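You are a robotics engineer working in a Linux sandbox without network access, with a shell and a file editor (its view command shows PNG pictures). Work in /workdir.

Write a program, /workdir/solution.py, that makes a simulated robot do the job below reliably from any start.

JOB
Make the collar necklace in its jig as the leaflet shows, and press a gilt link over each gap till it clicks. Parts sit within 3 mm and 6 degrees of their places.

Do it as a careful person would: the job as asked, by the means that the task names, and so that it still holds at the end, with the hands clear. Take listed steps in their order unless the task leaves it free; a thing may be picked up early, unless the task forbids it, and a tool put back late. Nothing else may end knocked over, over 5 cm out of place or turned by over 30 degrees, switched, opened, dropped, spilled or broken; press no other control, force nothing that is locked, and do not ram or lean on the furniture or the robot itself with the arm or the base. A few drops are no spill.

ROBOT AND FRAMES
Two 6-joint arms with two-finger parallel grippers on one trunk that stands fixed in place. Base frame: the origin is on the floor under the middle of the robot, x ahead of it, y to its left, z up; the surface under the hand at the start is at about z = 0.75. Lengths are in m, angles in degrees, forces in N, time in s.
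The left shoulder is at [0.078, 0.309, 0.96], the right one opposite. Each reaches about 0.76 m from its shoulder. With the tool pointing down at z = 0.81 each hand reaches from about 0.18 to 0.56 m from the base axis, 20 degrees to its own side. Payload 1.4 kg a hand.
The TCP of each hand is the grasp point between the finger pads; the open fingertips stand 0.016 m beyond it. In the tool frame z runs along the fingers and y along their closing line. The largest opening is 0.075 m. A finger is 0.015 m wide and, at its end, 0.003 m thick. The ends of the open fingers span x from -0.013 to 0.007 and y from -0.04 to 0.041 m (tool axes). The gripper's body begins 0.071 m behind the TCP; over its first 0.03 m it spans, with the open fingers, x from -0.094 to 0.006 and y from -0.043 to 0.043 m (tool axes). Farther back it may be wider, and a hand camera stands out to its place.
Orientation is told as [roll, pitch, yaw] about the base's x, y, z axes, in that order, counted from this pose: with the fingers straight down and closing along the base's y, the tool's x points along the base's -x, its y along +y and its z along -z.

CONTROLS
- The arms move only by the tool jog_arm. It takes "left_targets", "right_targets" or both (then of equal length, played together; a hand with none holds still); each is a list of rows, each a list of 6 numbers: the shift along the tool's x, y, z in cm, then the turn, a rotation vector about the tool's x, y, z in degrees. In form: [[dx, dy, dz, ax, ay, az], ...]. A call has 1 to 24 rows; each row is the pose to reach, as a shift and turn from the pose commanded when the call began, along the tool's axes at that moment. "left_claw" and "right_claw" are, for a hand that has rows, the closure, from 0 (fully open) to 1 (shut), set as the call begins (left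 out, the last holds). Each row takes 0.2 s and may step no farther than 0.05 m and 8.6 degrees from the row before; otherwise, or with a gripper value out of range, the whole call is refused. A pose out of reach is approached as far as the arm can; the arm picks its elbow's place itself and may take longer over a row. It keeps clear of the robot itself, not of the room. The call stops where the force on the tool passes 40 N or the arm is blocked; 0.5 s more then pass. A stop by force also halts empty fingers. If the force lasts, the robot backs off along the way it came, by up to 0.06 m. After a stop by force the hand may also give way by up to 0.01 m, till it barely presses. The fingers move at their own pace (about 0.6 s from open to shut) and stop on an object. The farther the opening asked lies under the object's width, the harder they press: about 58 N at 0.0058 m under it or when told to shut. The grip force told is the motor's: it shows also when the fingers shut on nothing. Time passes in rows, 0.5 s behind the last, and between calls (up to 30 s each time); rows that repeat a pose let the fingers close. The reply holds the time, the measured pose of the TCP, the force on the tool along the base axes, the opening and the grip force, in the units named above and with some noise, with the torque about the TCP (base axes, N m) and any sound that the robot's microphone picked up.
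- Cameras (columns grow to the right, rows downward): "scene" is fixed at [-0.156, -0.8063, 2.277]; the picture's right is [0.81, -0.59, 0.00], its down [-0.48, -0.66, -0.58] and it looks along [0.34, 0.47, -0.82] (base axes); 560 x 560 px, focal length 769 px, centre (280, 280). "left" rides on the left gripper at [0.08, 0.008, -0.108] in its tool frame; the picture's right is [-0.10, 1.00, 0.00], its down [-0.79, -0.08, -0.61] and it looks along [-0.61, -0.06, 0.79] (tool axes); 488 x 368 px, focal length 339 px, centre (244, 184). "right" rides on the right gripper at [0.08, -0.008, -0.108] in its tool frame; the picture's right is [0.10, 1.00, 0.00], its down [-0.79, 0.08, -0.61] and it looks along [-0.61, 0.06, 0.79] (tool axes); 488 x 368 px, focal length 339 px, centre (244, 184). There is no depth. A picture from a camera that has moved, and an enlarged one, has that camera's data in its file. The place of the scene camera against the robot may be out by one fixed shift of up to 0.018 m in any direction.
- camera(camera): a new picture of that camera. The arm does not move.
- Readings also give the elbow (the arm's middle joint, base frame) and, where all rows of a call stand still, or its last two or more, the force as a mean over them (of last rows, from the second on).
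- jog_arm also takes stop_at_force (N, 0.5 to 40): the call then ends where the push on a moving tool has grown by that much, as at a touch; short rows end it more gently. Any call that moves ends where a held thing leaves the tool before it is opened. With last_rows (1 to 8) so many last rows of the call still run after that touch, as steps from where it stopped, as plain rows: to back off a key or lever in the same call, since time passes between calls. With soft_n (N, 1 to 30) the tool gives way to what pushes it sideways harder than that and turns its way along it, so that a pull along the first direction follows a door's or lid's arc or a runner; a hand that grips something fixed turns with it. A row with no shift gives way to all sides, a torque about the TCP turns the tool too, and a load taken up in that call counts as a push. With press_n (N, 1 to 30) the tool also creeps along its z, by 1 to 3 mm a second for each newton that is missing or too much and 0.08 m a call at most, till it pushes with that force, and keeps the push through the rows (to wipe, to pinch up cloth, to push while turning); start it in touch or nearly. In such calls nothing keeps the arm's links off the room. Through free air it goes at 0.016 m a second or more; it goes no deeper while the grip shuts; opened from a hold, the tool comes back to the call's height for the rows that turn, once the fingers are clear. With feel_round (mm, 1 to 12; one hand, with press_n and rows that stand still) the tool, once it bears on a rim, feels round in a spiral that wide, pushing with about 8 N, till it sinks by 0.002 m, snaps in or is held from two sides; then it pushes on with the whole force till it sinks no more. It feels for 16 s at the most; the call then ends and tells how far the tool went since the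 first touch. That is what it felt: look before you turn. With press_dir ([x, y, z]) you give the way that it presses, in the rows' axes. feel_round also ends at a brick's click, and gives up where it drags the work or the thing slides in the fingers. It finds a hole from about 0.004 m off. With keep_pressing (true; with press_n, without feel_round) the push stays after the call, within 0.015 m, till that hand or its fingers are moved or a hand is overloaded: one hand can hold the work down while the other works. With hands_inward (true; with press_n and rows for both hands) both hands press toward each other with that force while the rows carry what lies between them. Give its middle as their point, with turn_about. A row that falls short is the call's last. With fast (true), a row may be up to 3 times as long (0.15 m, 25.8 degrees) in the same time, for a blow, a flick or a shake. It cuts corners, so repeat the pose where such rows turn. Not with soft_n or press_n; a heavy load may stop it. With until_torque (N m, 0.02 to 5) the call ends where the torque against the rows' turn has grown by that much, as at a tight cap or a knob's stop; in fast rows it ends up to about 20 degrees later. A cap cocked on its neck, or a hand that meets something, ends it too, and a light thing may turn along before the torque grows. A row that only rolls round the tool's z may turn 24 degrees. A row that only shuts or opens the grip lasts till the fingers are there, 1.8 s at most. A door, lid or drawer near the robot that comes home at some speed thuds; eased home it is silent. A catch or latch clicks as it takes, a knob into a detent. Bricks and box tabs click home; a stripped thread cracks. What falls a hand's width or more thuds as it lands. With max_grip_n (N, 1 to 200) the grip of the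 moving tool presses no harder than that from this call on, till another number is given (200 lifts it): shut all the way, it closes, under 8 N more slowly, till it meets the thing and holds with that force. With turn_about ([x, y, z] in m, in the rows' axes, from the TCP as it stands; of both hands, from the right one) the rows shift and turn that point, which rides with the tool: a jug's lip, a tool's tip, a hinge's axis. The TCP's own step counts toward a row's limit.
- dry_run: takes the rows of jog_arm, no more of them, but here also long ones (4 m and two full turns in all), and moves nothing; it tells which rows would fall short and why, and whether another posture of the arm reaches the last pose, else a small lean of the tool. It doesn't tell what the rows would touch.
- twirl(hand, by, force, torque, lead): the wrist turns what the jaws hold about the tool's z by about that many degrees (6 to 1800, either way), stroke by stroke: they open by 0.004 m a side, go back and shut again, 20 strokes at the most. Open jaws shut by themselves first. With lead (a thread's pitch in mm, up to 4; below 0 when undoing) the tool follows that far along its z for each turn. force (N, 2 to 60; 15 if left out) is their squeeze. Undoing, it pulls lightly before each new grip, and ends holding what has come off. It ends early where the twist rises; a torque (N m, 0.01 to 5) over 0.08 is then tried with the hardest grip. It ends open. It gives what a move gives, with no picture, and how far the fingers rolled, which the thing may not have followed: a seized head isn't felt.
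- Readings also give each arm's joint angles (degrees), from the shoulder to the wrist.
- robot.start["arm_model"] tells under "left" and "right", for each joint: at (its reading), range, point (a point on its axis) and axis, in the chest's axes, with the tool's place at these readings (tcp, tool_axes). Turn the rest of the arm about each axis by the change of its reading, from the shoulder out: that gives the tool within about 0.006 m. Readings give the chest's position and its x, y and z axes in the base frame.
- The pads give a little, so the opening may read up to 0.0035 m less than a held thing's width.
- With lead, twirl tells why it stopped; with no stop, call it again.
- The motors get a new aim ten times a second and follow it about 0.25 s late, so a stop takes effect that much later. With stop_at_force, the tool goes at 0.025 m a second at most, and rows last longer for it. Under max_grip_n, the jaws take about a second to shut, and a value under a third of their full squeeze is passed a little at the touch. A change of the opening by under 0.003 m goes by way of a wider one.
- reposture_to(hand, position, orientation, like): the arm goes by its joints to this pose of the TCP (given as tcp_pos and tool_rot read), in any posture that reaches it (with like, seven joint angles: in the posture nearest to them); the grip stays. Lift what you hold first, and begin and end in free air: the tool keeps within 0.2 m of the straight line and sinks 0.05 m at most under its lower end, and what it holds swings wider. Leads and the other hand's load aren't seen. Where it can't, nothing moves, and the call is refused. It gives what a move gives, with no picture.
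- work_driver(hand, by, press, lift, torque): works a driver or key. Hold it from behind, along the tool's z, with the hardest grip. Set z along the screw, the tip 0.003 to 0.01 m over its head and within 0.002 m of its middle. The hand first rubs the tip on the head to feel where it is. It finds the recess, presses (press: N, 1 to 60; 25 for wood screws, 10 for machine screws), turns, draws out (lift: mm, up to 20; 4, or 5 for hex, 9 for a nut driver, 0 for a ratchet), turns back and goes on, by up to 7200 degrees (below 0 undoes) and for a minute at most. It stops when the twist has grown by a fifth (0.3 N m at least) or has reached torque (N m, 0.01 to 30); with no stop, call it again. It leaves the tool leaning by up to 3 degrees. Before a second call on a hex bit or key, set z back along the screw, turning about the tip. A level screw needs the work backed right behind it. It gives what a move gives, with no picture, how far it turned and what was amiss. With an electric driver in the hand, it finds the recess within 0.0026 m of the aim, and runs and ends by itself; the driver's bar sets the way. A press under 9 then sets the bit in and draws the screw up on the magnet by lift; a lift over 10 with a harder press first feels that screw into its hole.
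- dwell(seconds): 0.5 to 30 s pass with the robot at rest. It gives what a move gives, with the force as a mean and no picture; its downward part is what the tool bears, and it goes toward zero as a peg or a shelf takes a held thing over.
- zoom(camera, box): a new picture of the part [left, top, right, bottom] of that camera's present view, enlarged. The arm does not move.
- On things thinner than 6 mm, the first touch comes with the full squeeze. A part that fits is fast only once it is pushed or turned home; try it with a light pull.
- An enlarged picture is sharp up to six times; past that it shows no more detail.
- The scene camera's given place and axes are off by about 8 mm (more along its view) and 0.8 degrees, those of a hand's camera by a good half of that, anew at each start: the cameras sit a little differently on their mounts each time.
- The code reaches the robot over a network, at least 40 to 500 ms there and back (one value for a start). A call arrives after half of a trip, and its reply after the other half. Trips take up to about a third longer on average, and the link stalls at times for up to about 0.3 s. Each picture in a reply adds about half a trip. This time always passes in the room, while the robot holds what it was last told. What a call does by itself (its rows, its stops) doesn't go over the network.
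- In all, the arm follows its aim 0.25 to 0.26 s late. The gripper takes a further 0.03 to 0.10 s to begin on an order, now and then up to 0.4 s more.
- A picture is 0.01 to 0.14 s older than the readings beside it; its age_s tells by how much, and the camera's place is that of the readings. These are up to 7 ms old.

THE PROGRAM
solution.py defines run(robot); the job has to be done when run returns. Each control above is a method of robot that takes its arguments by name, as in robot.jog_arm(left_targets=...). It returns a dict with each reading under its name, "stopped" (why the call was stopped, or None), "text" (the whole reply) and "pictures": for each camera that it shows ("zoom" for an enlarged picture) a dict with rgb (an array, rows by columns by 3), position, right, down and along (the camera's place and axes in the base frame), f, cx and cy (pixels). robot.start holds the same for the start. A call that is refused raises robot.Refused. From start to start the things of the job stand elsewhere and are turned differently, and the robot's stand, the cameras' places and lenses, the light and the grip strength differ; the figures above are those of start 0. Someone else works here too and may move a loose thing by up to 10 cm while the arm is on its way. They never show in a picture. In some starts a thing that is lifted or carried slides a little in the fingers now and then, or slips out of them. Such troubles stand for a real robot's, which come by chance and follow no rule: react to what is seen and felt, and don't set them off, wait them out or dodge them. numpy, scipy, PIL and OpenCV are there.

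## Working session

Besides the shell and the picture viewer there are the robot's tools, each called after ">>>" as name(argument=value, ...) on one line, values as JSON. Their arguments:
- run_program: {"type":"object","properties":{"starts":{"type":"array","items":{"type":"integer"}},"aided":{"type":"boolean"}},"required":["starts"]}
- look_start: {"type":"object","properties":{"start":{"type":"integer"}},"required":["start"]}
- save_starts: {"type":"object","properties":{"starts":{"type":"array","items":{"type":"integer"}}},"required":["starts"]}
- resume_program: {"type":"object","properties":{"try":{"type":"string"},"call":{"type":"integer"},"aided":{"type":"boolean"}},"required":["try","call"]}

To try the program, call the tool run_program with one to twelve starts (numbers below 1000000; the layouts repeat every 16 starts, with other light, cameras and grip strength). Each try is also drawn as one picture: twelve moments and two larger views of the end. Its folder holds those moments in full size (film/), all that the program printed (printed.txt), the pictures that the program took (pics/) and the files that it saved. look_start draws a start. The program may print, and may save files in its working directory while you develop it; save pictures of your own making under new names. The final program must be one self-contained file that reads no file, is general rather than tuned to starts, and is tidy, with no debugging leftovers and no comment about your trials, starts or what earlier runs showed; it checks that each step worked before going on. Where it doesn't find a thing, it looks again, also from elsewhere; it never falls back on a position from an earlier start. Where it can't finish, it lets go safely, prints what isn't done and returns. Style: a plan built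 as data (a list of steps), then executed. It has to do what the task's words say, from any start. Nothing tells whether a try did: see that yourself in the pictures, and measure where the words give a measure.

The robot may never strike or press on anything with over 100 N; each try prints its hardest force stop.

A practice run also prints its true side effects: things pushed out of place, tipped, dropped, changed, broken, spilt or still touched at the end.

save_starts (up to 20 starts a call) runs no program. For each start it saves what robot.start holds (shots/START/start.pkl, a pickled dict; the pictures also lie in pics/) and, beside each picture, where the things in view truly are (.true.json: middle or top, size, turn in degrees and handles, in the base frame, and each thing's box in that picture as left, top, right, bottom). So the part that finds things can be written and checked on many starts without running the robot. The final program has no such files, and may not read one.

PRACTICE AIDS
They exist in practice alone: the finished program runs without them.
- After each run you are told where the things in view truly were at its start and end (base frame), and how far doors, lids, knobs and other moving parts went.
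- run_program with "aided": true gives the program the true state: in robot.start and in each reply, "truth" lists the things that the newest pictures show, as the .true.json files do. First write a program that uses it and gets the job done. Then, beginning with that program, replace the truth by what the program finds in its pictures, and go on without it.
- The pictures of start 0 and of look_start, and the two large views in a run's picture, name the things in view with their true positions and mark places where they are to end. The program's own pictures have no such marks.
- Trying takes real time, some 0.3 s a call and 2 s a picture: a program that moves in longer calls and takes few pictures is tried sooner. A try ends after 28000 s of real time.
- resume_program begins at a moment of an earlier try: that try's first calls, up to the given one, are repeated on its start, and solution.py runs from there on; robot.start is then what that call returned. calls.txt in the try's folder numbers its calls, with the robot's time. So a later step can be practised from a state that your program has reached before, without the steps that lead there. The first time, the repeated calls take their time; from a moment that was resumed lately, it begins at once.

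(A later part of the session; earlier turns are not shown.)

```bash
cd /workdir; cat src/d_arm.py src/g_job.py
```

```text
# ------------------------------------------------------------------------------------------ an arm

# How an arm truly stands: its base in the work frame, errors of its joint readings, its give under
# its own weight, and the turn of its camera about the tip.
Errors = namedtuple('Errors', 'base joints sag camera')
ERROR_DOUBT = Errors(spread((300, 300, 12), (1, 1, 10)), np.r_[0.01, [2.5] * 5] * DEG,
                     np.array([0.1, 0.3, 0.3, 0.3, 0.3]) * DEG, np.full(3, 0.5 * DEG))
FRICTION = np.array([0.1, 0.32, 0.12, 0.18, 0.16, 0.18]) * DEG  # how far the joints stop short of their aim
BACKLASH = 0.13 * DEG  # of the first joint


class Arm:
    """Moves one arm by poses in the work frame and takes its camera's pictures."""

    def __init__(self, robot, name, side):
        self.robot, self.name, self.side = robot, name, side
        self.told_base = shift(0.06, 0.3 * side, 0.96)
        self.errors = Errors(*(np.zeros_like(doubt) for doubt in ERROR_DOUBT))
        self.balance = np.ones(3)
        self.slack = 0.0
        self.clicks = 0
        self.joints = self.aim = self.told_joints(self.told_tip(robot.start))
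        self.read(robot.start)
        self.whole_view = robot.start['pictures'][name]
        self.mount = self.told_mount = inv(self.told_tip(robot.start)) @ self.told_camera(self.whole_view)

    # -- readings

    def told_tip(self, reply):
        tcp = shift(*reply[self.name + '_tcp_pos'])
        tcp[:3, :3] = Rotation.from_euler('xyz', reply[self.name + '_tool_rot'], degrees=True).as_matrix()
        return tcp @ turn(Y, np.pi) @ TIP_FROM_TCP

    @staticmethod
    def told_camera(picture):
        pose = shift(*picture['position'])
        pose[:3, :3] = Rotation.from_matrix(np.c_[picture['right'], picture['down'], picture['along']]).as_matrix()
        return pose

    def told_joints(self, tip):
        return arm_joints(inv(self.told_base) @ tip)

    def note_joints(self, joints):
        self.slack = np.clip(self.slack + joints[0] - self.joints[0], -BACKLASH, BACKLASH)
        self.joints = joints

    def read(self, reply):
        self.note_joints(self.told_joints(self.told_tip(reply)))
        self.opening = reply[self.name + '_grip_width']
        self.force = np.array(reply[self.name + '_wrist_force'])
        self.clicks += 'snap' in reply['text'] or 'click' in reply['text']

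    # -- the calibrated model

    @property
    def base(self):
        return nudged(self.told_base, self.errors.base)

    @property
    def posture(self):
        """The joint readings without the backlash."""
        return self.joints - np.eye(6)[0] * self.slack

    @property
    def tip(self):
        return self.tip_at(self.posture)

    @property
    def camera_mount(self):
        return nudged(np.eye(4), np.r_[0, 0, 0, self.errors.camera]) @ self.mount

    def sag_at(self, joints):
        return np.insert(self.errors.sag * gravity_torques(joints), 0, 0, axis=-1)

    def tip_at(self, joints):
        return self.base @ arm_frames(joints + self.errors.joints + self.sag_at(joints))[-1]

    def joints_for(self, tips):
        joints = arm_joints(inv(self.base) @ tips) - self.errors.joints
        return joints - self.sag_at(joints)

    def ease(self, tips):
        """How far the joints stay from their limits at these poses; below zero they are out of reach."""
        joints = arm_joints(inv(self.base) @ tips) - self.errors.joints
        return np.minimum(joints - JOINT_LOW, JOINT_HIGH - joints).min(-1)

    def body_gap(self, relief, tips):
        return relief.gap(carried(self.base, arm_points(arm_joints(inv(self.base) @ tips))), 4).min(-1)

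    def calibrate(self, sightings):
        """Fits the arm's errors to sightings: a posture, the jig's pose in the camera and how firm that is."""
        postures, seen, firmness = (np.array(column) for column in zip(*sightings))
        doubt = np.concatenate(ERROR_DOUBT)
        weights = np.linalg.cholesky(inv(inv(firmness) + np.diag(spread(0.3, 0.06) ** 2)))

        def misfit(scaled):
            self.errors = Errors(*np.split(scaled * doubt, np.cumsum([len(d) for d in ERROR_DOUBT])[:-1]))
            jigs = self.tip_at(postures) @ self.camera_mount @ seen
            return np.r_[np.ravel([motion_between(JIG, jig) @ w for jig, w in zip(jigs, weights)]), scaled]

        rough = least_squares(misfit, np.concatenate(self.errors) / doubt, method='lm', max_nfev=200)
        misfit(least_squares(misfit, rough.x, loss='cauchy', f_scale=3, max_nfev=8).x)

    # -- motion

    def play(self, postures, opening=None, **options):
        """Runs through a list of postures; tells whether the robot let it run to the end."""
        if opening is not None:
            options[self.name + '_claw'] = float(np.clip(1 - opening / WIDEST, 0, 1))
        for first in range(0, len(postures), 24):
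            chunk = np.array([self.aim, *postures[first:first + 24]])
            tcps = arm_frames(chunk)[-1] @ inv(TIP_FROM_TCP)
            rows = [motion_between(np.eye(4), step) / spread(10, 1) for step in inv(tcps[0]) @ tcps[1:]]
            reply = self.robot.jog_arm(**{self.name + '_targets': np.array(rows).tolist()}, **options)
            self.read(reply)
            note(reply, self)
            if reply['stopped'] or 'commanded pose is now' in reply['text']:
                self.aim = self.joints
                return False
            self.aim = chunk[-1]
            if 'out of reach' in reply['text'] or abs(self.aim - self.joints).max() > 5 * DEG:
                self.take_up_aim()
                return False
        return True

    def take_up_aim(self):
        """Makes the arm's present pose its commanded one."""
        self.aim = self.joints
        tcp = self.told_base @ arm_frames(self.aim)[-1] @ inv(TIP_FROM_TCP) @ turn(Y, np.pi)
        angles = Rotation.from_matrix(tcp[:3, :3]).as_euler('xyz', degrees=True)
        self.read(self.robot.reposture_to(hand=self.name, position=tcp[:3, 3].tolist(), orientation=angles.tolist()))

    def sweep(self, path, pace=1.0, opening=None):
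        """Follows a finely divided path of postures, starting and ending gently."""
        tips = arm_frames(path)[-1]
        steps = np.array([motion_between(a, b) for a, b in zip(tips, tips[1:])])
        effort = np.maximum(norm(steps[:, :3], axis=1) / 0.044, norm(steps[:, 3:], axis=1) / (7.8 * DEG))
        progress = np.r_[0, np.cumsum(np.maximum(effort, abs(np.diff(path, axis=0)).max(1) / (12 * DEG)))]
        rows = np.arange(int(progress[-1] / pace) + 3)
        marks = np.cumsum(np.minimum(np.minimum(rows, rows[::-1]) + 1, 3))
        postures = np.array([np.interp(marks / marks[-1] * progress[-1], progress, q) for q in path.T]).T
        if not self.play([*postures, postures[-1]], opening):
            raise Setback(f'the {self.name} arm was stopped on its way')

    def travel(self, goal, relief, opening=None, load=None):
        """Goes to a posture by the smallest detour that clears everything; load: points of a held part."""
        sunk = -hand_gap(relief, self.tip, self.opening, 4)
        if sunk > 0:
            self.rise(min(sunk + 0.01, 0.05))
        part = np.linspace(0, 1, 61)[:, None]
        hump = np.minimum(5 * np.minimum(part, 1 - part), 1)
        openings = {self.opening, self.opening if opening is None else opening}
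        best, best_path = -np.inf, None
        for lift, fold in itertools.product((0, 2, 4, 7, 11, 16, 24, 35), (0, 0.8, -0.6)):
            path = self.aim + (goal - self.aim) * part + hump * lift * DEG * np.array([0, -1, fold, 0, 0, 0])
            tips = self.tip_at(path)
            gaps = [self.body_gap(relief, tips)] + [hand_gap(relief, tips, o, 4) for o in openings]
            if load is not None:
                gaps.append(relief.gap(carried(tips, load), 4).min(-1))
            gap = np.min(gaps, axis=0)
            from_ends = [norm(tips[:, :3, 3] - tips[end, :3, 3], axis=1) for end in (0, -1)]
            wanted = np.minimum(gap[0] + 0.1 * from_ends[0], gap[-1] + 0.1 * from_ends[1]).clip(None, 0.018)
            spare = (gap - wanted).min()
            if spare > best:
                best, best_path = spare, path
            if spare > -2 * MM:
                break
        self.sweep(best_path, 1.0 if load is None else 0.8, opening)

    def slide(self, tip, step=5 * MM, opening=None, bias=0.0):
        """Goes straight to a pose, aiming past it by the joints' friction; tells whether it ran freely."""
        start = self.tip
        motion = motion_between(start, tip)
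        count = max(2, int(np.ceil(max(norm(motion[:3]) / step, norm(motion[3:]) / (4 * DEG)))))
        postures = self.joints_for(np.array([nudged(start, motion * (k + 1) / count) for k in range(count)]))
        way = ((postures - self.posture) / (0.1 * DEG)).clip(-1, 1)
        postures[:, 0] += way[:, 0] * BACKLASH + (1 - abs(way[:, 0])) * self.slack
        return self.play(postures + way * FRICTION + bias, opening)

    def settle(self, tip, level_mm=0.7, height_mm=1.0, tries=8):
        """Corrects the hand's place until it is within the tolerances; tells whether it got there."""
        bias = np.zeros(6)
        for attempt in range(tries + 1):
            miss = (tip[:3, 3] - self.tip[:3, 3]) / MM
            if norm(miss[:2]) < level_mm and abs(miss[Z]) < height_mm:
                return True
            if attempt == tries or not self.slide(tip, bias=bias):
                return False
            bias += (0.35 * (self.joints_for(tip) - self.posture)).clip(-0.1 * DEG, 0.1 * DEG)

    def rise(self, height):
        goal = shift(z=height) @ self.tip
        if not (self.slide(goal, 6 * MM) or self.slide(goal, 6 * MM)):
            raise Setback(f'the {self.name} hand cannot be lifted')

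    def bear_down(self, tip, depth, stir=0.0):
        """Aims below a pose, so that the soft arm presses, circling as it does; gives the height left over the pose."""
        sway = stir * np.array([0, 0, 0, 0.3, 0.7, 1, 1, 1, 1, 1, 0.8, 0.7, 0.6, 0.4, 0.2, 0, 0] if stir else [0] * 6)
        rows = np.arange(len(sway))
        heights = np.interp(rows, (-1, 3), (self.tip[Z, 3] - tip[Z, 3], -depth))
        self.play(self.joints_for(shift(sway * np.cos(1.2 * rows), sway * np.sin(1.2 * rows), heights) @ tip))
        note('bear', depth / MM, mm(motion_between(tip, self.tip)), self.force)
        return self.tip[Z, 3] - tip[Z, 3]

    def set_jaws(self, opening, **options):
        self.play([self.aim] * 3, opening, **options)

    # -- pictures

    def shoot(self, point=None, width=0.1):
        """A picture: the whole view, or enlarged to so many metres round a point."""
        if point is None:
            reply = self.robot.camera(camera=self.name)
        else:
            whole = self.whole_view
            seen = carried(inv(self.tip @ self.camera_mount), point[None])[0]
            size = np.array(whole['rgb'].shape[1::-1])
            half = size / 2 * np.clip(width * whole['f'] / seen[Z] / size[0], 0.2, 0.95)
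            middle = np.clip(seen[:2] / seen[Z] * whole['f'] + [whole['cx'], whole['cy']], half, size - half)
            reply = self.robot.zoom(camera=self.name, box=[int(v) for v in np.r_[middle - half, middle + half]])
        picture, = reply['pictures'].values()
        self.note_joints(self.told_joints(self.told_camera(picture) @ inv(self.told_mount)))
        return Shot(picture, self.tip, self.camera_mount, self.opening, self.balance)

    def viewpoints(self, point, relief, distances, slants, rolls=(0,), above=0.3, room=0.02):
        """Free poses that show a point beyond the fingertips, with the direction from it to the camera."""
        bearing, slant, roll, distance = grid(np.arange(-180, 180, 15), slants, rolls, distances)
        cameras = (shift(*point) @ turn(Z, (bearing + 90) * DEG) @ turn(X, np.pi - slant * DEG)
                   @ turn(Z, roll * DEG) @ shift(z=-distance) @ turn(X, -above))
        tips = cameras @ inv(self.camera_mount)
        tips = tips[self.ease(tips) > 2 * DEG]
        gaps = [self.body_gap(relief, tips)] + [hand_gap(relief, tips, opening, 4) for opening in (0, WIDEST)]
        tips = tips[np.min(gaps, axis=0) > room]
        return tips, (tips @ self.camera_mount)[:, :3, 3] - point


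# ------------------------------------------------------------------------------------ doing the work

GRIP_FORCE = 25


class Job(Bench):
    """The actions of the plan."""

    def __init__(self, robot):
        super().__init__(robot)
        self.held = None  # the part in the active hand, with its pose in the tip's frame
        self.taken_from = None
        self.penalties = {kind: np.zeros((2, len(grasps.tip))) for kind, grasps in GRASPS.items()}

    def loose(self, kind):
        """The known parts of a kind that are not yet seated, the last seen first."""
        return [part for part in reversed(self.parts) if part.kind == kind and part.bearing is None]

    def choose(self, kind, bearing):
        """The next move toward a seat; a part that lies loose on the jig is dealt with first."""
        loose = [part for part in self.loose(kind) if norm(part.place[:2]) < JIG_RADIUS] or self.loose(kind)
        tasks = [(self.arms, part, seat_of(kind, bearing), self.relief(part), self.penalties[kind]) for part in loose]
        for task in sorted(tasks, key=lambda task: direct_move(*task)[0].cost):
            move = next_move(*task)
            if np.isfinite(move.cost):
                note('MOVE', kind, bearing, describe(move))
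                return move
        raise Setback('no such part was found within reach')

    def pick(self, move):
        """Looks at the part once more from just above it, takes it and checks how it sits in the fingers."""
        arm, part = move.arm, move.part
        grasp, width, _ = (column[move.grasp] for column in GRASPS[part.kind])
        closing = (part.pose @ grasp)[:3, Y]
        up = unit(np.eye(3)[Z] - closing * closing[Z])
        self.take_turn(arm)
        arm.travel(arm.joints_for(shift(*up * HOVER) @ part.pose @ grasp), self.airspace(), width + move.spare)
        shot = arm.shoot(part.place, 0.12)
        self.parts.remove(part)
        self.hints.append(part.place[:2])
        self.discount_known([shot])
        fit = fit_part(part.kind, part.pose, spread((3, 3, 1), (0.3, 0.3, 3)), [shot], hidden=self.relief().hides)
        note('hover', mm(motion_between(part.pose, fit.pose)), versus(part.kind, fit))
        if fit.share < 0.55:
            raise Setback('the part is no longer where it was')
        tip = fit.pose @ grasp
        arm.settle(shift(*up * 0.012) @ tip, move.spare / MM / 6, 3, tries=4)
        arm.settle(tip, 1.3, 0.8)
        note('at grasp', mm(motion_between(tip, arm.tip)))
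        if norm(motion_between(tip, arm.tip)[:3]) > 3 * MM:
            raise Setback('something keeps the fingers from the part')
        arm.set_jaws(0.0, max_grip_n=GRIP_FORCE)
        note('gripped', round(arm.opening / MM, 1), mm(motion_between(tip, arm.tip)))
        if abs(arm.opening - width) > 4.5 * MM:
            arm.set_jaws(width + move.spare)
            raise Setback('the fingers did not close on the part as meant')
        self.held, self.taken_from = Part(part.kind, inv(arm.tip) @ fit.pose), fit.pose
        self.held.pose[Y, 3] = inv(grasp)[Y, 3]
        arm.slide(shift(*up * HOVER) @ tip, 8 * MM)
        self.check_hold(0.1)

    def check_hold(self, width):
        """Measures how the held part sits in the fingers; gives the picture, with the part blanked."""
        arm, kind = self.active, self.held.kind
        if arm.opening < 4 * MM:
            raise Setback('the part has slipped out of the fingers')
        shot = arm.shoot((arm.tip @ self.held.pose)[:3, 3], width)
        expected = shot.tip @ self.held.pose
        fit = fit_part(kind, expected, spread(1, 2), [shot], (2.5, 2, 1.3, 1))
        if fit.share < 0.9:  # it may have slid or turned between the pads
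            guesses = shot.tip @ turn(Y, np.array([-15, 0, 15]) * DEG) @ self.held.pose
            slid = max((fit_part(kind, guess, spread(3, 10), [shot], (8, 6, 4, 3, 2, 1.3, 1)) for guess in guesses),
                       key=lambda f: f.share)
            fit = slid if slid.share > fit.share + 0.1 else fit
        note('hold', mm(motion_between(self.held.pose, inv(shot.tip) @ fit.pose)), versus(kind, fit))
        if fit.share < 0.3:
            raise Setback('the part is not seen in the fingers')
        self.held.pose = inv(shot.tip) @ fit.pose
        shot.blank(*Part(kind, fit.pose).solids)
        return shot

    def carry_over(self, goal):
        arm = self.active
        tip = shift(z=HOVER) @ goal @ inv(self.held.pose)
        arm.travel(arm.joints_for(tip), self.airspace(), load=np.vstack(self.held.solids))

    def let_go(self):
        """Eases off, opens as wide as there is room for and lifts the hand."""
        arm, relief = self.active, self.relief()
        roomy = hand_gap(relief, shift(z=MM) @ arm.tip, arm.opening + SPARES[0], 1) > 0
        arm.play([arm.joints] * 2)
        arm.set_jaws(arm.opening + (SPARES[0] if roomy else RELEASE_SPARE))
        self.held = None
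        self.hints.append(arm.tip[:2, 3])
        arm.rise(HOVER)

    def put_aside(self, goal):
        """Puts the held part down on a free place and sees how it has come to lie."""
        arm, kind = self.active, self.held.kind
        self.carry_over(goal)
        self.check_hold(0.1)
        tip = goal @ inv(self.held.pose)
        arm.settle(shift(z=7 * MM) @ tip, 0.8, 1.5)
        arm.bear_down(tip, 1.5 * MM)
        self.let_go()
        self.examine(kind, goal[:3, 3])

    def fetch(self, kind, bearing):
        """Brings a part over its seat, taking it anew on the way if the hand cannot seat it otherwise."""
        for _ in range(8):
            if self.missing() and self.hints:
                self.search([self.hints[-1] + offset for offset in circle(0.05, 3)])
            self.hints = []
            if not self.loose(kind):
                self.survey()
            move = self.choose(kind, bearing)
            self.pick(move)
            if move.final:
                self.carry_over(move.goal)
                return move.goal
            self.put_aside(move.goal)
        raise Setback('the part could not be turned the right way')

    def jig_in(self, shot):
        """The shift and turn by which a shot shows the jig, with its plaques, away from where it is thought to be."""
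        hides = self.relief().hides

        def find_edges(shot, pose, reach):
            found = [rim_edges(shot, pose, reach, hides)]
            for part in self.parts:
                if part.bearing is not None and part.kind != 'link':
                    local = inv(JIG) @ part.pose
                    edges = outline_edges(shot, pose @ local, reach, part.kind, SHAPES[part.kind], hides)
                    found.append(edges._replace(points=carried(local, edges.points)))
            return Edges(*(np.concatenate(column) for column in zip(*found)))

        fit = refine(JIG, spread((2, 2, 1), (0.2, 0.2, 0.5)), [shot], find_edges, (5, 3, 2, 1.2, 1))
        note('jig', mm(motion_between(JIG, fit.pose)), round(fit.matched), fit.in_sight)
        return fit.pose @ inv(JIG)

    def line_up(self, seat, height):
        """Brings the held part exactly over its seat, by a picture of both; gives the hand's pose that seats it."""
        arm = self.active
        arm.slide(shift(z=0.016) @ seat @ inv(self.held.pose))
        shot = self.check_hold(0.18)
        tip = self.jig_in(shot) @ seat @ inv(self.held.pose)
        arm.settle(shift(z=height) @ tip, 0.8, 1.2)
        note('over', mm(motion_between(tip, arm.tip)))
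        return tip

    def see_seat(self, kind, seat):
        """How the part at a seat lies in the jig, and the jig's offset for the hand as it stands."""
        shot = self.active.shoot(seat[:3, 3], 0.2)
        offset = self.jig_in(shot)
        shot.pose = inv(offset) @ shot.pose
        fit = fit_part(kind, seat, spread(2, 4), [shot], hidden=self.relief().hides)
        note('SEAT', mm(motion_between(seat, fit.pose)), versus(kind, fit))
        return fit, offset

    def lay(self, kind, bearing):
        seat = self.fetch(kind, bearing)
        self.active.bear_down(self.line_up(seat, RIM_HEIGHT + 1.5 * MM), 5 * MM, stir=2.5 * MM)
        self.let_go()
        fit, offset = self.see_seat(kind, seat)
        self.parts.append(Part(kind, seat))
        self.parts[-1].bearing = bearing

    def join(self, kind, bearing):
        seat = self.fetch(kind, bearing)
        arm = self.active
        for _ in range(3):
            tip = self.line_up(seat, PEG_LENGTH + 1.5 * MM)
            if arm.bear_down(tip, 2 * MM, stir=2 * MM) < 4 * MM:
                break
        arm.bear_down(tip, 16 * MM)
        self.let_go()
        fit, offset = self.see_seat(kind, seat)
        self.parts.append(Part(kind, seat))
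        self.parts[-1].bearing = bearing

    def withdraw(self):
        self.take_turn(None)

    def recover(self):
        """Gets the hand empty and clear after a setback; a part that is still held goes back to where it came from."""
        arm = self.active
        if self.held and arm.opening > 4 * MM:
            self.put_aside(self.taken_from)
        elif self.held:
            self.held = None
            self.hints.append(arm.tip[:2, 3])


def run(robot):
    job = Job(robot)
    for step in PLAN:
        note(job, step)
        for _ in range(3):
            try:
                job.recover()
                getattr(job, step.action)(*(value for value in step[1:] if value is not None))
                break
            except (Setback, robot.Refused) as setback:
                note('SETBACK', *step, setback)
        else:
            return
```

```bash
cd /workdir; cat src/c_room.py src/e_bench.py
```

```text
# --------------------------------------------------------------------------------------- obstacles

class Relief:
    """The height of everything on the table, in cells of a millimetre."""
    CORNER, CELLS = np.array([-0.7, -0.85]), (1150, 1700)

    def __init__(self, heights):
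        self.grown = {0: heights}

    @classmethod
    def of_bench(cls, robot_place):
        heights = np.full(cls.CELLS, TABLE_Z, np.float32)
        relief = cls(heights)
        relief.add(rectangle(-0.175, 0.135, -0.37, 0.37), BOARD_Z)
        relief.add(circle(JIG_RADIUS, 60), JIG_Z)
        for quarter in range(4):
            stop = carried(turn(Z, quarter * np.pi / 2), level(rectangle(0.127, 0.135, -0.02, 0.02), 0))
            relief.add(stop[:, :2], RAIL_Z)
        for x, side in itertools.product(SLOT_XS, (-1, 1)):
            relief.add(rectangle(x + side * 0.003, x + side * 0.009, *SLOT_YS), RAIL_Z)
        for bearing in POCKETS:
            rim = cls.cells(widened(pocket_outline(bearing), 3 * MM))
            cv2.polylines(heights, [rim[:, ::-1].copy()], True, JIG_Z + RIM_HEIGHT)
        relief.add(rectangle(0.212, 0.45, -0.85, 0.85), 0.795)  # other people's things lie round the board
        relief.add(rectangle(0.255, 0.45, -0.85, 0.85), 0.86)
        for side, start in ((1, 0.44), (-1, 0.55)):
            relief.add(rectangle(-0.25, 0.45, side * start, side * 0.85), 0.82)
        for x in np.arange(0.137, 0.29, 0.002):  # the leaflet leans back
            relief.add(rectangle(x, 0.3, -0.185, 0.245), 0.765 + (x - 0.137) * 1.7)
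        for outline, height in ((rectangle(-0.2, 0.147, -0.47, 0.47), 0.898), (circle(0.13), 1.6),
                                (circle(0.09) + [0.06, 0.3], 1.1), (circle(0.09) + [0.06, -0.3], 1.1)):
            relief.add(carried(robot_place, level(outline, 0))[:, :2], height)
        return relief

    @classmethod
    def cells(cls, points):
        return ((points[..., :2] - cls.CORNER) / MM).round().clip(0, np.array(cls.CELLS) - 1).astype(np.int32)

    def add(self, outline, height):
        cells = self.cells(outline)
        low, high = cells.min(0), cells.max(0) + 1
        window = self.grown[0][low[X]:high[X], low[Y]:high[Y]]
        block = np.zeros_like(window)
        cv2.fillConvexPoly(block, cv2.convexHull((cells - low)[:, ::-1].copy()), float(height))
        np.maximum(window, block, out=window)

    def with_parts(self, parts, floor=0.0):
        relief = Relief(self.grown[0].clip(floor))
        for part in parts:
            for solid in part.solids:
                relief.add(solid[:, :2], solid[:, Z].max())
        return relief

    def height(self, points, margin_mm=0):
        """The highest thing within a margin of the points' places."""
        if margin_mm not in self.grown:
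            disc = cv2.getStructuringElement(cv2.MORPH_ELLIPSE, (2 * margin_mm + 1,) * 2)
            self.grown[margin_mm] = cv2.dilate(self.grown[0], disc)
        cells = self.cells(points)
        return self.grown[margin_mm][cells[..., X], cells[..., Y]]

    def gap(self, points, margin_mm=0):
        return points[..., Z] - self.height(points, margin_mm)

    def hides(self, points, eye):
        """Which points cannot be seen from the eye."""
        path = points[:, None] + unit(eye - points)[:, None] * np.arange(1, 40)[:, None] * MM
        return (self.gap(path) < -1.2 * MM).any(1)


HAND_CORNERS = np.array([(-96, 0, -65), (-5.5, 0, 0), (6, 0, 0), (99, 0, -123)]) * MM  # of its side view


def hand_points(opening):
    """Points on the fingers, the palm and the camera, in the tip's frame."""
    ups = np.array([0, 3, 6, 10, 14, 19, 25, 36, 48, 65, 87]) * MM
    backs, fronts, thicks = (np.interp(ups, FINGER[:, 0], FINGER[:, k]) for k in (1, 2, 3))
    fingers = [(x, side * (opening / 2 + y), -up) for up, back, front, thick in zip(ups, backs, fronts, thicks)
               for x in np.linspace(back, front, 3) for y in (0, max(thick, 3 * MM)) for side in (-1, 1)]
    camera = [(x, y, -up) for x, up in ((0.06, 0.1), (0.099, 0.123), (0.115, 0.145)) for y in (-0.032, 0, 0.032)]
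    return np.array(fingers + camera)


def arm_points(joints):
    """Points round the forearm and the wrist, from the arm's own base."""
    _, fore, pitch, wrist, _, _ = arm_frames(joints)
    ring = level(circle(0.04, 8), 0)
    round_fore = np.vstack([ring + [-0.03, 0, z] for z in (0.12, 0.18, 0.24)])
    round_pitch = np.vstack([ring[:, [0, 2, 1]] + [0, y, 0] for y in (-0.04, 0.04)])
    round_wrist = np.vstack([ring + [0, 0, 0.08], ring + [0, 0, 0.04]]
                            + [ring[:, [2, 0, 1]] + [x, 0, 0] for x in (-0.095, -0.05, 0.035)])
    return np.concatenate([carried(fore, round_fore), carried(pitch, round_pitch), carried(wrist, round_wrist)], -2)


def hand_gap(relief, tips, opening, margin_mm):
    """How far the hand is from touching anything; points far from the tip are granted less."""
    points = hand_points(opening)
    return (relief.gap(carried(tips, points), margin_mm) - 0.035 * norm(points[:, [X, Z]], axis=1)).min(-1)


# ------------------------------------------------------------------------------------------- grasps

# tip: the hand's pose in the part's frame; width: what the jaws close on; cost: how poor a hold it is.
Grasps = namedtuple('Grasps', 'tip width cost')


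def grasps_across(frame, width, pitches, cost):
    """Grasps that close along a frame's y at its origin; a negative pitch lowers the camera's side."""
    pad_spots = np.array([(0, 3, 0), (3.5, 2, 0.1), (-3, 2, 0.1), (2, 3.5, 0), (4, 1, 1)])  # x and depth in mm, cost
    flip, pitch, spot = grid((0, np.pi), pitches, range(len(pad_spots)))
    across, depth, extra = pad_spots[spot].T
    tips = frame @ turn(Z, flip) @ turn(Y, np.pi + pitch * DEG) @ shift(-across * MM, 0, depth * MM)
    return Grasps(tips, np.full(len(tips), width), cost + extra)


def grasps_of(kind):
    shape = SHAPES[kind]
    if kind == 'link':
        round_about = np.arange(-180, 180, 5)
        families = [grasps_across(turn(Z, np.pi / 2), shape.size[X], round_about, 0),
                    grasps_across(np.eye(4), shape.size[Y], round_about[::2], 2),
                    grasps_across(turn(X, np.pi / 2), shape.size[Z], (-10, 0, 10, 170, 180, 190), 3)]
    else:
        pitches, corner = np.arange(-70, 51, 10), shape.top[shape.top[:, X].argmax()]
        families = [grasps_across(shift(x * MM, 0, 2 * MM), shape.size[Y], pitches, abs(x) / 10) for x in (0, -7, 7)]
        families.append(grasps_across(shift(0, corner[Y], MM) @ turn(Z, np.pi / 2), shape.size[X], pitches, 3))
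    return Grasps(*(np.concatenate(column) for column in zip(*families)))


GRASPS = {kind: grasps_of(kind) for kind in SHAPES}


# ------------------------------------------------------------------------- getting to know the bench

class Part:
    """A plaque or link that has been found; bearing is that of its seat, once it sits there."""

    def __init__(self, kind, pose):
        self.kind, self.pose, self.bearing = kind, pose, None

    @property
    def place(self):
        return self.pose[:3, 3]

    @property
    def solids(self):
        return [carried(self.pose, solid) for solid in SHAPES[self.kind].solids]


KIT = Counter(step.kind for step in PLAN if step.kind)
OVERLOOKS = [[(-0.08, -0.2), (0.08, -0.24), (0.08, -0.38), (-0.08, -0.36), (-0.07, 0.2), (0.06, 0.3), (-0.07, 0.36)],
             [(0, 0.45), (0.15, 0.3), (0.05, 0.15), (-0.15, 0), (0.03, 0), (0.15, -0.25), (0, -0.48)]]
LEAFLET = np.array([(x, y, z) for x, z in ((0.137, 0.76), (0.29, 1.02)) for y in (-0.185, 0.245)])


class Bench:
    """Both arms, what is known of the things on the table, and the ways to find out more."""

    def __init__(self, robot):
        self.left, self.right = self.arms = Arm(robot, 'left', 1), Arm(robot, 'right', -1)
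        self.parts = []
        self.hints = []  # places where a part has gone missing
        self.active = None
        self.ground = None

    def relief(self, without=None):
        return self.ground.with_parts(part for part in self.parts if part is not without)

    def airspace(self):
        """The relief, raised to the height of any part that has not been found."""
        return self.ground.with_parts(self.parts, floor=BOARD_Z + 0.02)

    def park(self, arm):
        """Takes an arm up and out to its own side."""
        rest = np.array([60 * arm.side, -8, 108, 76, 0, 0]) * DEG
        if self.ground is None:
            arm.sweep(np.linspace(arm.aim, rest, 40))
        else:
            arm.travel(rest, self.airspace())

    def take_turn(self, arm):
        if self.active not in (None, arm):
            self.park(self.active)
        self.active = arm

    def calibrate(self):
        for arm in self.arms:
            self.park(arm)
        for arm in self.arms:
            self.take_turn(arm)
            sightings = [self.first_sighting(arm)]
            tried = [arm.posture]
            while len(sightings) < 11 and len(tried) < 24:
                arm.calibrate(sightings)
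                self.ground = Relief.of_bench(arm.base @ inv(arm.told_base))
                if len(sightings) >= 4 and arm.mount is arm.told_mount:
                    self.find_fingers(arm)
                room = 0.06 if arm.mount is arm.told_mount else 0.03
                tips, _ = arm.viewpoints(JIG[:3, 3], self.ground, (0.22, 0.28, 0.35, 0.43), (5, 20, 35, 45, 55),
                                         (-30, 0, 30), 0.25, room)
                postures = arm.joints_for(tips)
                novelty = norm((postures[:, None] - tried) * [2.5, 1.5, 1, 1, 1, 0.6], axis=2).min(1)
                tried.append(postures[novelty.argmax()])
                arm.travel(tried[-1], self.ground)
                shot = arm.shoot()
                fit = search_jig(shot, JIG, 0.06, np.arange(-10, 11, 5) * DEG)
                if fit.matched > max(50, 0.5 * fit.in_sight):
                    sightings.append((arm.posture, inv(shot.pose) @ fit.pose, fit.stiffness))
            if len(sightings) < 7 or arm.mount is arm.told_mount:
                raise Setback(f'the {arm.name} camera does not show the jig and the fingers well enough')
            arm.calibrate(sightings)
            note(arm.name, mm(arm.errors.base), arm.errors.joints / DEG, np.std([mm(motion_between(JIG, arm.tip_at(q) @ arm.camera_mount @ K)) for q, K, _ in sightings], 0))

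    def first_sighting(self, arm):
        """Looks for the jig from high above the table ahead, and takes the colour balance from its wood."""
        for x, y in ((0.43, 0), (0.5, -0.08), (0.35, 0.08), (0.5, 0.15), (0.35, -0.15)):
            point = np.array([x, y, JIG_Z])
            tips, _ = arm.viewpoints(point, Relief(np.zeros(Relief.CELLS, np.float32)), (0.42, 0.46), (35, 42, 50),
                                     above=0.2)
            postures = arm.joints_for(tips)
            arm.sweep(np.linspace(arm.aim, postures[arm.ease(tips).argmax()], 40), opening=0.0)
            shot = arm.shoot()
            fit = search_jig(shot, shift(*point), 0.16, np.arange(-20, 20, 5) * DEG)
            turned = [refine(fit.pose @ turn(Z, k * 40 * DEG), spread(5, 2), [shot], rim_edges, (1.5,))
                      for k in (0, 1, -1)]
            fit = max(turned, key=lambda f: f.matched - 0.5 * f.in_sight + 4 * (f is turned[0]))
            if fit.matched > max(50, 0.5 * fit.in_sight):
                wood = sample(shot.rgb, shot.project(carried(fit.pose, level(circle(0.08, 99), 0)))[None])
                colour = np.median(wood[likeness('wood', wood) > 0.5], axis=0)
                arm.balance = np.array([1.11, 1, 0.77]) * colour[1] / colour
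                arm.errors = arm.errors._replace(base=motion_between(arm.told_base, JIG @ inv(fit.pose) @ arm.told_base))
                return arm.posture, inv(shot.pose) @ fit.pose, fit.stiffness
        raise Setback(f'the {arm.name} camera does not find the jig')

    def find_fingers(self, arm):
        """Measures where the fingertips are in the camera, against the bright wood of the jig."""
        tips, views = arm.viewpoints(JIG[:3, 3], self.ground, (0.2, 0.22, 0.25, 0.3), (20, 30, 40, 50, 60),
                                     above=0.08, room=0.025)
        cost = norm(views, axis=1) / unit(views)[:, Z] ** 0.5
        arm.travel(arm.joints_for(tips[cost.argmin()]), self.ground)
        shots = []
        for opening in (0.06, 0.04, 0.02):
            arm.set_jaws(opening)
            shot = arm.shoot(carried(arm.tip, np.array([[0, 0, -0.01]]))[0], 0.11)
            shot.pose, shot.free = arm.told_mount, np.ones_like(shot.free)
            shots.append(shot)

        def find_edges(shot, pose, reach):
            fingers = Shape(finger_solids(shot.opening, 1), None, None)
            return outline_edges(shot, pose, reach, 'finger', fingers, lambda p, _: p[:, Z] < pose[Z, 3] - 0.016)

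        fit = refine(np.eye(4), spread(10, 0.01), shots, find_edges, (12, 8, 6, 4, 2, 1.5, 1, 0.6))
        if fit.matched > 0.6 * fit.in_sight:
            arm.mount = inv(fit.pose) @ arm.told_mount
        arm.set_jaws(0.0)

    # -- finding the parts

    def arm_near(self, point):
        """The arm that is best placed to look at a point, with the other one out of its way."""
        arm = min(self.arms, key=lambda a: norm((point - a.base[:3, 3])[:2]) - 0.1 * (a is self.active))
        self.take_turn(arm)
        return arm

    def go_look(self, arm, point, distances, slant, unlike=None):
        """Brings the camera to look at a point at about a slant, if asked from another side than an earlier shot."""
        airspace = self.airspace()
        tips, views = arm.viewpoints(point, airspace, distances, (5, 15, 30, 45, 55), (-40, 0, 40), room=0.012)
        if not len(tips):
            raise Setback(f'the {arm.name} camera cannot be brought to look there')
        postures = arm.joints_for(tips)
        cost = abs(np.arccos(unit(views)[:, Z]) / DEG - slant) / 15 + 15 * norm(views, axis=1)
        cost += 0.5 * norm(postures - arm.aim, axis=1) + 0.3 * abs(postures[:, 4:]).sum(1)
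        cost += 5 * self.relief().hides(np.tile(point + [0, 0, 0.012], (len(views), 1)), point + views)
        if unlike is not None:
            cost += 6 * ramp(unit(views) @ unit(unlike.eye - point), 0.75, 1)
        arm.travel(postures[cost.argmin()], airspace, opening=0.0)

    def close_ups(self, point, width=0.14):
        """Two enlarged pictures of a place, from different sides."""
        arm, shots = self.arm_near(point), []
        for slant in (15, 45):
            self.go_look(arm, point, (0.2, 0.24, 0.28, 0.34), slant, *shots)
            shots.append(arm.shoot(point, width))
        return shots

    def discount_known(self, shots):
        """Forgets the loose parts that are no longer in their places, and blanks all others in the shots."""
        for part in list(self.parts):
            shares = [colour_share(part.kind, part.pose, shot, self.ground.hides) for shot in shots]
            if part.bearing is None and max((s for s in shares if s is not None), default=1) < 0.3:
                note('gone', part.kind, part.pose[:3, 3] / MM, shares)
                self.parts.remove(part)
                self.hints.append(part.place[:2])
        for shot, part in itertools.product(shots, self.parts):
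            shot.blank(*part.solids)

    def examine(self, kind, point):
        """Looks closely for a part near a point, and adds it to the known ones."""
        shots = self.close_ups(point)
        self.discount_known(shots)
        relief = self.relief()
        spot = np.r_[point[:2], np.percentile(relief.height(point + level(circle(0.012), 0)), 30)]
        fit = recognise(kind, spot, shots, relief)
        note('examine', kind, (point / MM).round(), versus(kind, fit))
        if fit.share > 0.58 and fit.matched > 40:
            self.parts.append(Part(kind, fit.pose))

    def missing(self):
        return KIT - Counter(part.kind for part in self.parts)

    def search(self, places):
        """Looks over some places from high up, then closely at whatever may be a missing part."""
        shots = []
        for point in level(np.array(places), BOARD_Z):
            arm = self.arm_near(point)
            self.go_look(arm, point, (0.38, 0.44), 15)
            shots.append(arm.shoot())
            shots[-1].blank(LEAFLET)
        self.discount_known(shots)
        for kind in (*PAINTS, 'white', 'link'):
            leads = list(likely_spots(kind, shots, self.ground)) if self.missing()[kind] else []
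            del leads[self.missing()[kind] + 3:]
            while best := range(min(self.missing()[kind], len(leads))):
                self.examine(kind, leads.pop(min(best, key=lambda i: norm(leads[i] - self.active.tip[:3, 3]))))
            for shot, part in itertools.product(shots, self.parts):
                shot.blank(*part.solids)

    def survey(self):
        """Checks that the known parts are still in their places, and finds the others."""
        self.hints = []
        for places in OVERLOOKS * 2:
            self.search(places)
            if not self.missing():
                break
```

```bash
cd /workdir; cat src/f_plan.py src/z_dev.py; cat build.sh; cat dev/lib.py dev/sh.py dev/ed.py
```

```text
# ------------------------------------------------------------------------------------ choosing moves

# One pick and place: grasp is an index into GRASPS, spare what the jaws open beyond the part's
# width, and goal where the part is let go: its seat if final, else a place to take it anew from.
Move = namedtuple('Move', 'cost part arm grasp spare goal final')
SPARES = (14 * MM, 8 * MM)
RELEASE_SPARE = 6 * MM
HOVER = 0.032
REGRASP_COST = 6


def access_costs(arm, kind, poses, relief, spare):
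    """For each pose of a part and each grasp: how awkward the hand's place is; inf if it cannot be there."""
    grasps = GRASPS[kind]
    costs = np.full((len(poses), len(grasps.tip)), np.inf, np.float32)
    upward = np.einsum('pi,gij->pgj', poses[:, Z, :3], grasps.tip[:, :3, :3])
    for width in np.unique(grasps.width):
        pose, grasp = np.nonzero((upward[..., Z] < -0.5) & (abs(upward[..., Y]) < 0.65) & (grasps.width == width))
        tips = poses[pose] @ grasps.tip[grasp]
        keep = relief.gap(carried(tips, HAND_CORNERS + [0, width / 2, 0])).min(1) > 0
        keep[keep] = arm.ease(tips[keep]) > 3 * DEG
        pose, grasp, tips = pose[keep], grasp[keep], tips[keep]
        ease = np.minimum(arm.ease(tips), arm.ease(shift(z=HOVER) @ tips))
        tight, loose = (np.minimum(*(hand_gap(relief, tips, width + s, margin) for s in (0, spare))) for margin in (1, 4))
        tight = np.minimum(tight, arm.body_gap(relief, tips) - 0.01)
        cost = ramp(tight, 2 * MM, 0) + 1.5 * ramp(loose, 0, -2 * MM) + 1.5 * ramp(ease, 15 * DEG, 3 * DEG)
        costs[pose, grasp] = np.where((tight > 0.3 * MM) & (ease > 3 * DEG), cost + grasps.cost[grasp] / 2, np.inf)
    return costs


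def seating_costs(arm, kind, seats, relief):
    """As access_costs(); a link is best held with its pegs in view, a plaque with no finger beside a neighbour."""
    tips = GRASPS[kind].tip
    lean = np.arcsin(tips[:, Z, X].clip(-1, 1)) / DEG + (22 if kind == 'link' else 5)
    crowding = 0 if kind == 'link' else 8 * abs(tips[:, X, Y])
    return access_costs(arm, kind, seats, relief, RELEASE_SPARE) + (lean / 20) ** 2 + crowding


def lying(kind, roll):
    """A part's pose on the plane z = 0 when rolled by so many degrees about its length."""
    pose = turn(X, roll * DEG)
    return shift(z=-carried(pose, np.vstack(SHAPES[kind].solids))[:, Z].min()) @ pose


def thinned(poses, distance):
    kept = []
    for pose in poses:
        if all(norm(pose[:2, 3] - other[:2, 3]) > distance for other in kept):
            kept.append(pose)
    return np.array(kept).reshape(-1, 4, 4)


def stopovers(kind, relief):
    """Ways to put a part down on a free place: the poses it rests in, and those to let it go in, with their risks."""
    x, y = grid((-0.135, -0.1, -0.07, 0, 0.07), np.outer(np.arange(0.11, 0.34, 0.025), (1, -1)).ravel())
    places = np.r_[JIG[None][:kind != 'link'], shift(x, y, BOARD_Z)]
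    places = thinned(places[relief.gap(places[:, :3, 3], 28 if kind == 'link' else 42) > -MM], 0.09)
    places = (places[:, None] @ turn(Z, np.arange(0, 360, 30) * DEG)).reshape(-1, 4, 4)
    faces = {90: (0, 12, 22), -90: (0, -12, -22), 180: (0,)} if kind == 'link' else {0: (0, -10, 10, -20, 20)}
    for roll, leans in faces.items():
        yield places @ lying(kind, roll), [(places @ lying(kind, roll + lean), (lean / 15) ** 2) for lean in leans]
    if kind == 'link':
        slots = shift(*grid(SLOT_XS, np.arange(SLOT_YS[0] + 0.02, SLOT_YS[1] - 0.019, 0.01)), RAIL_Z)
        ends = carried(slots, np.array([(0, -0.012, 0), (0, 0.012, 0)]))
        slots = thinned(slots[relief.gap(ends, 16).min(1) > -MM], 0.055)
        slots = (slots[:, None] @ shift(z=LINK_SIZE[Z] / 2) @ turn(Z, [np.pi / 2, -np.pi / 2])).reshape(-1, 4, 4)
        yield slots, [(slots @ shift(z=3 * MM) @ turn(X, lean * DEG), (lean / 10) ** 2) for lean in (0, -8, 8, -16, 16)]


def direct_move(arms, part, seat, relief, penalties):
    """The cheapest way to take a part straight to its seat; also the costs of its two halves for each arm and grasp."""
    seats = seat @ turn(Z, [0, np.pi] if part.kind == 'link' else [0])
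    picks = np.array([[access_costs(arm, part.kind, part.pose[None], relief, spare)[0] + rank for arm in arms]
                      for rank, spare in enumerate(SPARES)]) + penalties
    puts = np.array([seating_costs(arm, part.kind, seats, relief) for arm in arms]).swapaxes(0, 1)
    return cheapest_move(arms, part, picks, puts, seats, True), picks, puts.min(0)


def cheapest_move(arms, part, picks, puts, goals, final):
    total = picks.min(0) + puts.min(0)
    arm, grasp = np.unravel_index(total.argmin(), total.shape)
    return Move(total.min(), part, arms[arm], grasp, SPARES[picks[:, arm, grasp].argmin()],
                goals[puts[:, arm, grasp].argmin()], final)


def next_move(arms, part, seat, relief, penalties):
    """The first move of the cheapest way to a part's seat, with up to four stopovers."""
    direct, picks, onward = direct_move(arms, part, seat, relief, penalties)
    if direct.cost < REGRASP_COST:
        return direct

    def costs(poses, spare):
        return np.stack([access_costs(arm, part.kind, poses, relief, spare) for arm in arms], 1)

    goals, puts, retakes = [], [], []
    for rests, releases in stopovers(part.kind, relief):
        retake = costs(rests, SPARES[0])
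        for poses, risk in releases:
            goals.append(poses)
            puts.append(costs(poses, RELEASE_SPARE) + risk + REGRASP_COST)
            retakes.append(retake)
    goals, puts, retakes = (np.concatenate(column) for column in (goals, puts, retakes))
    if not len(goals):
        return direct
    for _ in range(4):
        by_stopover = puts + (retakes + onward).min((1, 2), keepdims=True)
        onward = np.minimum(onward, by_stopover.min(0))
    return min(direct, cheapest_move(arms, part, picks, by_stopover, goals, False), key=lambda move: move.cost)


# ===== DEV LOGGING
import pickle, time, traceback
np.set_printoptions(linewidth=200, suppress=True, precision=1)
LOG = dict(calls=[], shots=[], notes=[], fits=[], states=[])
def mm(v): return np.r_[v[:3] / MM, v[3:] / DEG]
import re
JS={0:(.461,0),1:(.461,-.05),2:(.361,-.1),3:(.511,0),4:(.461,-.1),5:(.511,0),6:(.411,0),7:(.511,-.05),8:(.461,.05),9:(.361,-.05),10:(.411,0),11:(.511,.05),12:(.461,.05),13:(.461,0),14:(.511,-.05)}
G = {}
def jigpos():
    b = G['job']; J = np.r_[-(b.left.errors.base[:2] + b.right.errors.base[:2]) / 2, 0]
    return ((J - [.011, 0, 0]) / .05).round() * .05 + [.011, 0, 0]
def versus(kind, fit):
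    T = fit.pose; P = (T @ shift(z=-.004 * (kind == 'link')))[:3, 3]
    s = f"share {fit.share:.2f}/{fit.in_sight} at {(T[:3, 3] / MM).round(1)} tilt {np.arccos(T[2, 2].clip(-1, 1)) / DEG:.0f}"
    tr = [t for t in G['spy'].truth or [] if ('link' if kind == 'link' else 'plaque') in t['name']]
    if tr:
        t = min(tr, key=lambda t: norm(t['centre'] - jigpos() - P)); m = 180 if kind == 'link' else 360
        s += f" err {((P + jigpos() - t['centre']) / MM).round(1)} yaw {(np.arctan2(T[1, 0], T[0, 0]) / DEG - t['yaw'] + 20 * T[2, 2] * (kind == 'link') + m / 2) % m - m / 2:.1f} truetilt {t['tilt']}"
    return s
def describe(m):
    g = GRASPS[m.part.kind]; a, b = m.part.pose @ g.tip[m.grasp], m.goal @ g.tip[m.grasp]
    return f"from {(m.part.place / MM).round()} up {m.part.pose[2, 2]:.2f} cost {m.cost:.1f} {m.arm.name} g{m.grasp} w{g.width[m.grasp] / MM:.0f}+{m.spare / MM:.0f} p{np.arcsin(a[2, 0]) / DEG:.0f}>{np.arcsin(b[2, 0]) / DEG:.0f} " + ('final' if m.final else f"via {(m.goal[:3, 3] / MM).round()} up {m.goal[2, 2]:.2f}")
def snapshot(job):
    return dict(arms=[{k: (tuple(v) if k == 'errors' else v) for k, v in vars(a).items() if k != 'robot'} for a in job.arms],
                parts=[dict(vars(p)) for p in job.parts], active=job.active and job.active.name,
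                rest={k: v for k, v in vars(job).items() if k not in ('arms', 'left', 'right', 'parts', 'active', 'ground', 'held', 'robot')})
def note(*a):
    if isinstance(a[0], Job):
        G['job'] = a[0]; LOG['states'].append((len(LOG['calls']), tuple(a[1]), pickle.dumps(snapshot(a[0]))))
        a = ('STEP', *a[1], 'cpu', round(time.process_time()))
    if isinstance(a[0], dict):
        odd = [l for l in a[0]['text'].split('\n') if not re.match('clock|left_|right_|chest|truth|\\w+ joints allow|stopped', l)]
        if not odd and not a[0]['stopped']: return
        a = ('REPLY', a[0]['stopped'], odd, a[1].force)
    LOG['notes'].append(f"[{len(LOG['calls'])}/{len(LOG['shots'])}] " + ' '.join(str(x) for x in a))
class Spy:
    def __init__(s, robot):
        s.robot = robot; s.start = robot.start; s.Refused = robot.Refused; LOG['start'] = robot.start; s.truth = robot.start.get('truth'); G['spy'] = s
    def __getattr__(s, name):
        def call(**k):
            r = getattr(s.robot, name)(**k)
            if r.get('truth'): s.truth = r['truth']
            LOG['calls'].append((name, k, {a: b for a, b in r.items() if a != 'pictures'})); s.last = r
            return r
        return call
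_shot_init = Shot.__init__
def _init(s, picture, tip, mount, opening, balance):
    _shot_init(s, picture, tip, mount, opening, balance); s.index = len(LOG['shots'])
    p = dict(picture); p['rgb'] = cv2.imencode('.png', picture['rgb'])[1]
    LOG['shots'].append((p, tip, mount, opening, balance, len(LOG['calls'])))
Shot.__init__ = _init
_refine = refine
def refine(guess, doubt, shots, find_edges, reaches_mm, prior=None):
    f = _refine(guess, doubt, shots, find_edges, reaches_mm, prior)
    import sys
    fr = sys._getframe(1); kind = fr.f_locals.get('kind') if fr.f_code.co_name == 'fit_part' else None
    who = (fr.f_back if kind else fr).f_code.co_name
    LOG['fits'].append(dict(who=who, kind=kind, shots=[s.index for s in shots], cams=[s.pose for s in shots], guess=guess, pose=f.pose, matched=f.matched, n=f.in_sight))
    return f
def dump():
    pickle.dump(LOG, open('log.pkl', 'wb')); open('notes.txt', 'w').write(re.sub(' +', ' ', '\n'.join(LOG['notes'])) + '\n')
def run(robot):
    try: main(Spy(robot))
    except Exception: note(traceback.format_exc()); print(traceback.format_exc()[-400:])
    finally: dump()
#!/bin/bash
# build.sh [experiment.py]  -> dev build ; build.sh final -> clean
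cd /workdir
if [ "$1" = final ]; then cat src/[a-y]_*.py | grep -v '^ *note(' > solution.py
else { cat src/[a-y]_*.py; echo "main = globals().get('run')"; cat src/z_dev.py $@; } > solution.py; fi
python3 -m py_compile solution.py && wc -l solution.py
import glob,pickle,sys,time
exec(''.join(open(f).read() for f in sorted(glob.glob('/workdir/src/[a-y]_*.py'))))
from view import load,pics,mont
np.set_printoptions(linewidth=200,suppress=True,precision=2)
def toolpose(e,h):
    T=shift(*e[h+'_tcp_pos']); T[:3,:3]=Rotation.from_euler('xyz',e[h+'_tool_rot'],degrees=True).as_matrix()@np.diag([-1,1,-1]); return T@TIP_FROM_TCP
def campose(p):
    T=shift(*p['position']); T[:3,:3]=Rotation.from_matrix(np.array([p['right'],p['down'],p['along']]).T).as_matrix(); return T
def dots(im,u,col,k=1):
    for p in u: cv2.circle(im,(int(round((p[0]+.5)*k*4-2)),int(round((p[1]+.5)*k*4-2))),3,col,-1,cv2.LINE_AA,2)
def img(shot): return np.ascontiguousarray(shot.rgb.clip(0,255).astype(np.uint8))
def mm(v): return np.r_[v[:3]/MM,v[3:]/DEG]
def getshot(L,i):
    p,tip,mount,op,bal,n=L['shots'][i]; p=dict(p); p['rgb']=cv2.imdecode(p['rgb'],1); s=Shot(p,tip,mount,op,bal); s.index=i; s.ncall=n; return s
def overlay(s,kind,pose,im=None,col=(0,255,255)):
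    im=img(s) if im is None else im
    dots(im,s.project(outline_probes(s,SHAPES[kind],pose)[0]) if kind else s.project(carried(pose,RIMS.mean(1))),col); return im
def crop(im,c,r):
    c=np.clip(c,0,[im.shape[1],im.shape[0]]).astype(int); return cv2.copyMakeBorder(im,r,r,r,r,0)[c[1]:c[1]+2*r,c[0]:c[0]+2*r]
def note(*a): pass
def versus(*a): return ''
JS={0:(.461,0),1:(.461,-.05),2:(.361,-.1),3:(.511,0),4:(.461,-.1),5:(.511,0),6:(.411,0),7:(.511,-.05),8:(.461,.05),9:(.361,-.05),10:(.411,0),11:(.511,.05),12:(.461,.05),13:(.461,0),14:(.511,-.05)}
from lib import *
# sh.py cols scale RUN:i,j,k ...   (negative index: no overlay)
ims=[];lab=[]
for a in sys.argv[3:]:
    run,idx=a.split(':'); L=load(run.replace('_','_start')+'/')
    for i in eval('['+idx+']'):
        s=getshot(L,abs(i)); im=img(s); F=[f for f in L['fits'] if i in f['shots']]
        R=[f for f in F if f['who']=='fitted']
        if R: F=[f for f in F if f['who']!='fitted']+[max(R,key=lambda f:f['matched']-.5*f['n'])]
        for f in F:
            s.pose=f['cams'][f['shots'].index(i)]; overlay(s,f['kind'],f['pose'],im,(0,255,255) if f['kind'] else (255,0,255))
        ims.append(im); lab.append(f'{run}:{abs(i)}')
mont(ims,'a',int(sys.argv[1]),lab,float(sys.argv[2]))
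def sub(f,*pairs):
    import glob
    p=glob.glob('/workdir/src/'+f+'_*.py')[0]; s=open(p).read()
    for a,b in zip(pairs[::2],pairs[1::2]):
        assert s.count(a)==1,(s.count(a),a); s=s.replace(a,b)
    open(p,'w').write(s)
```

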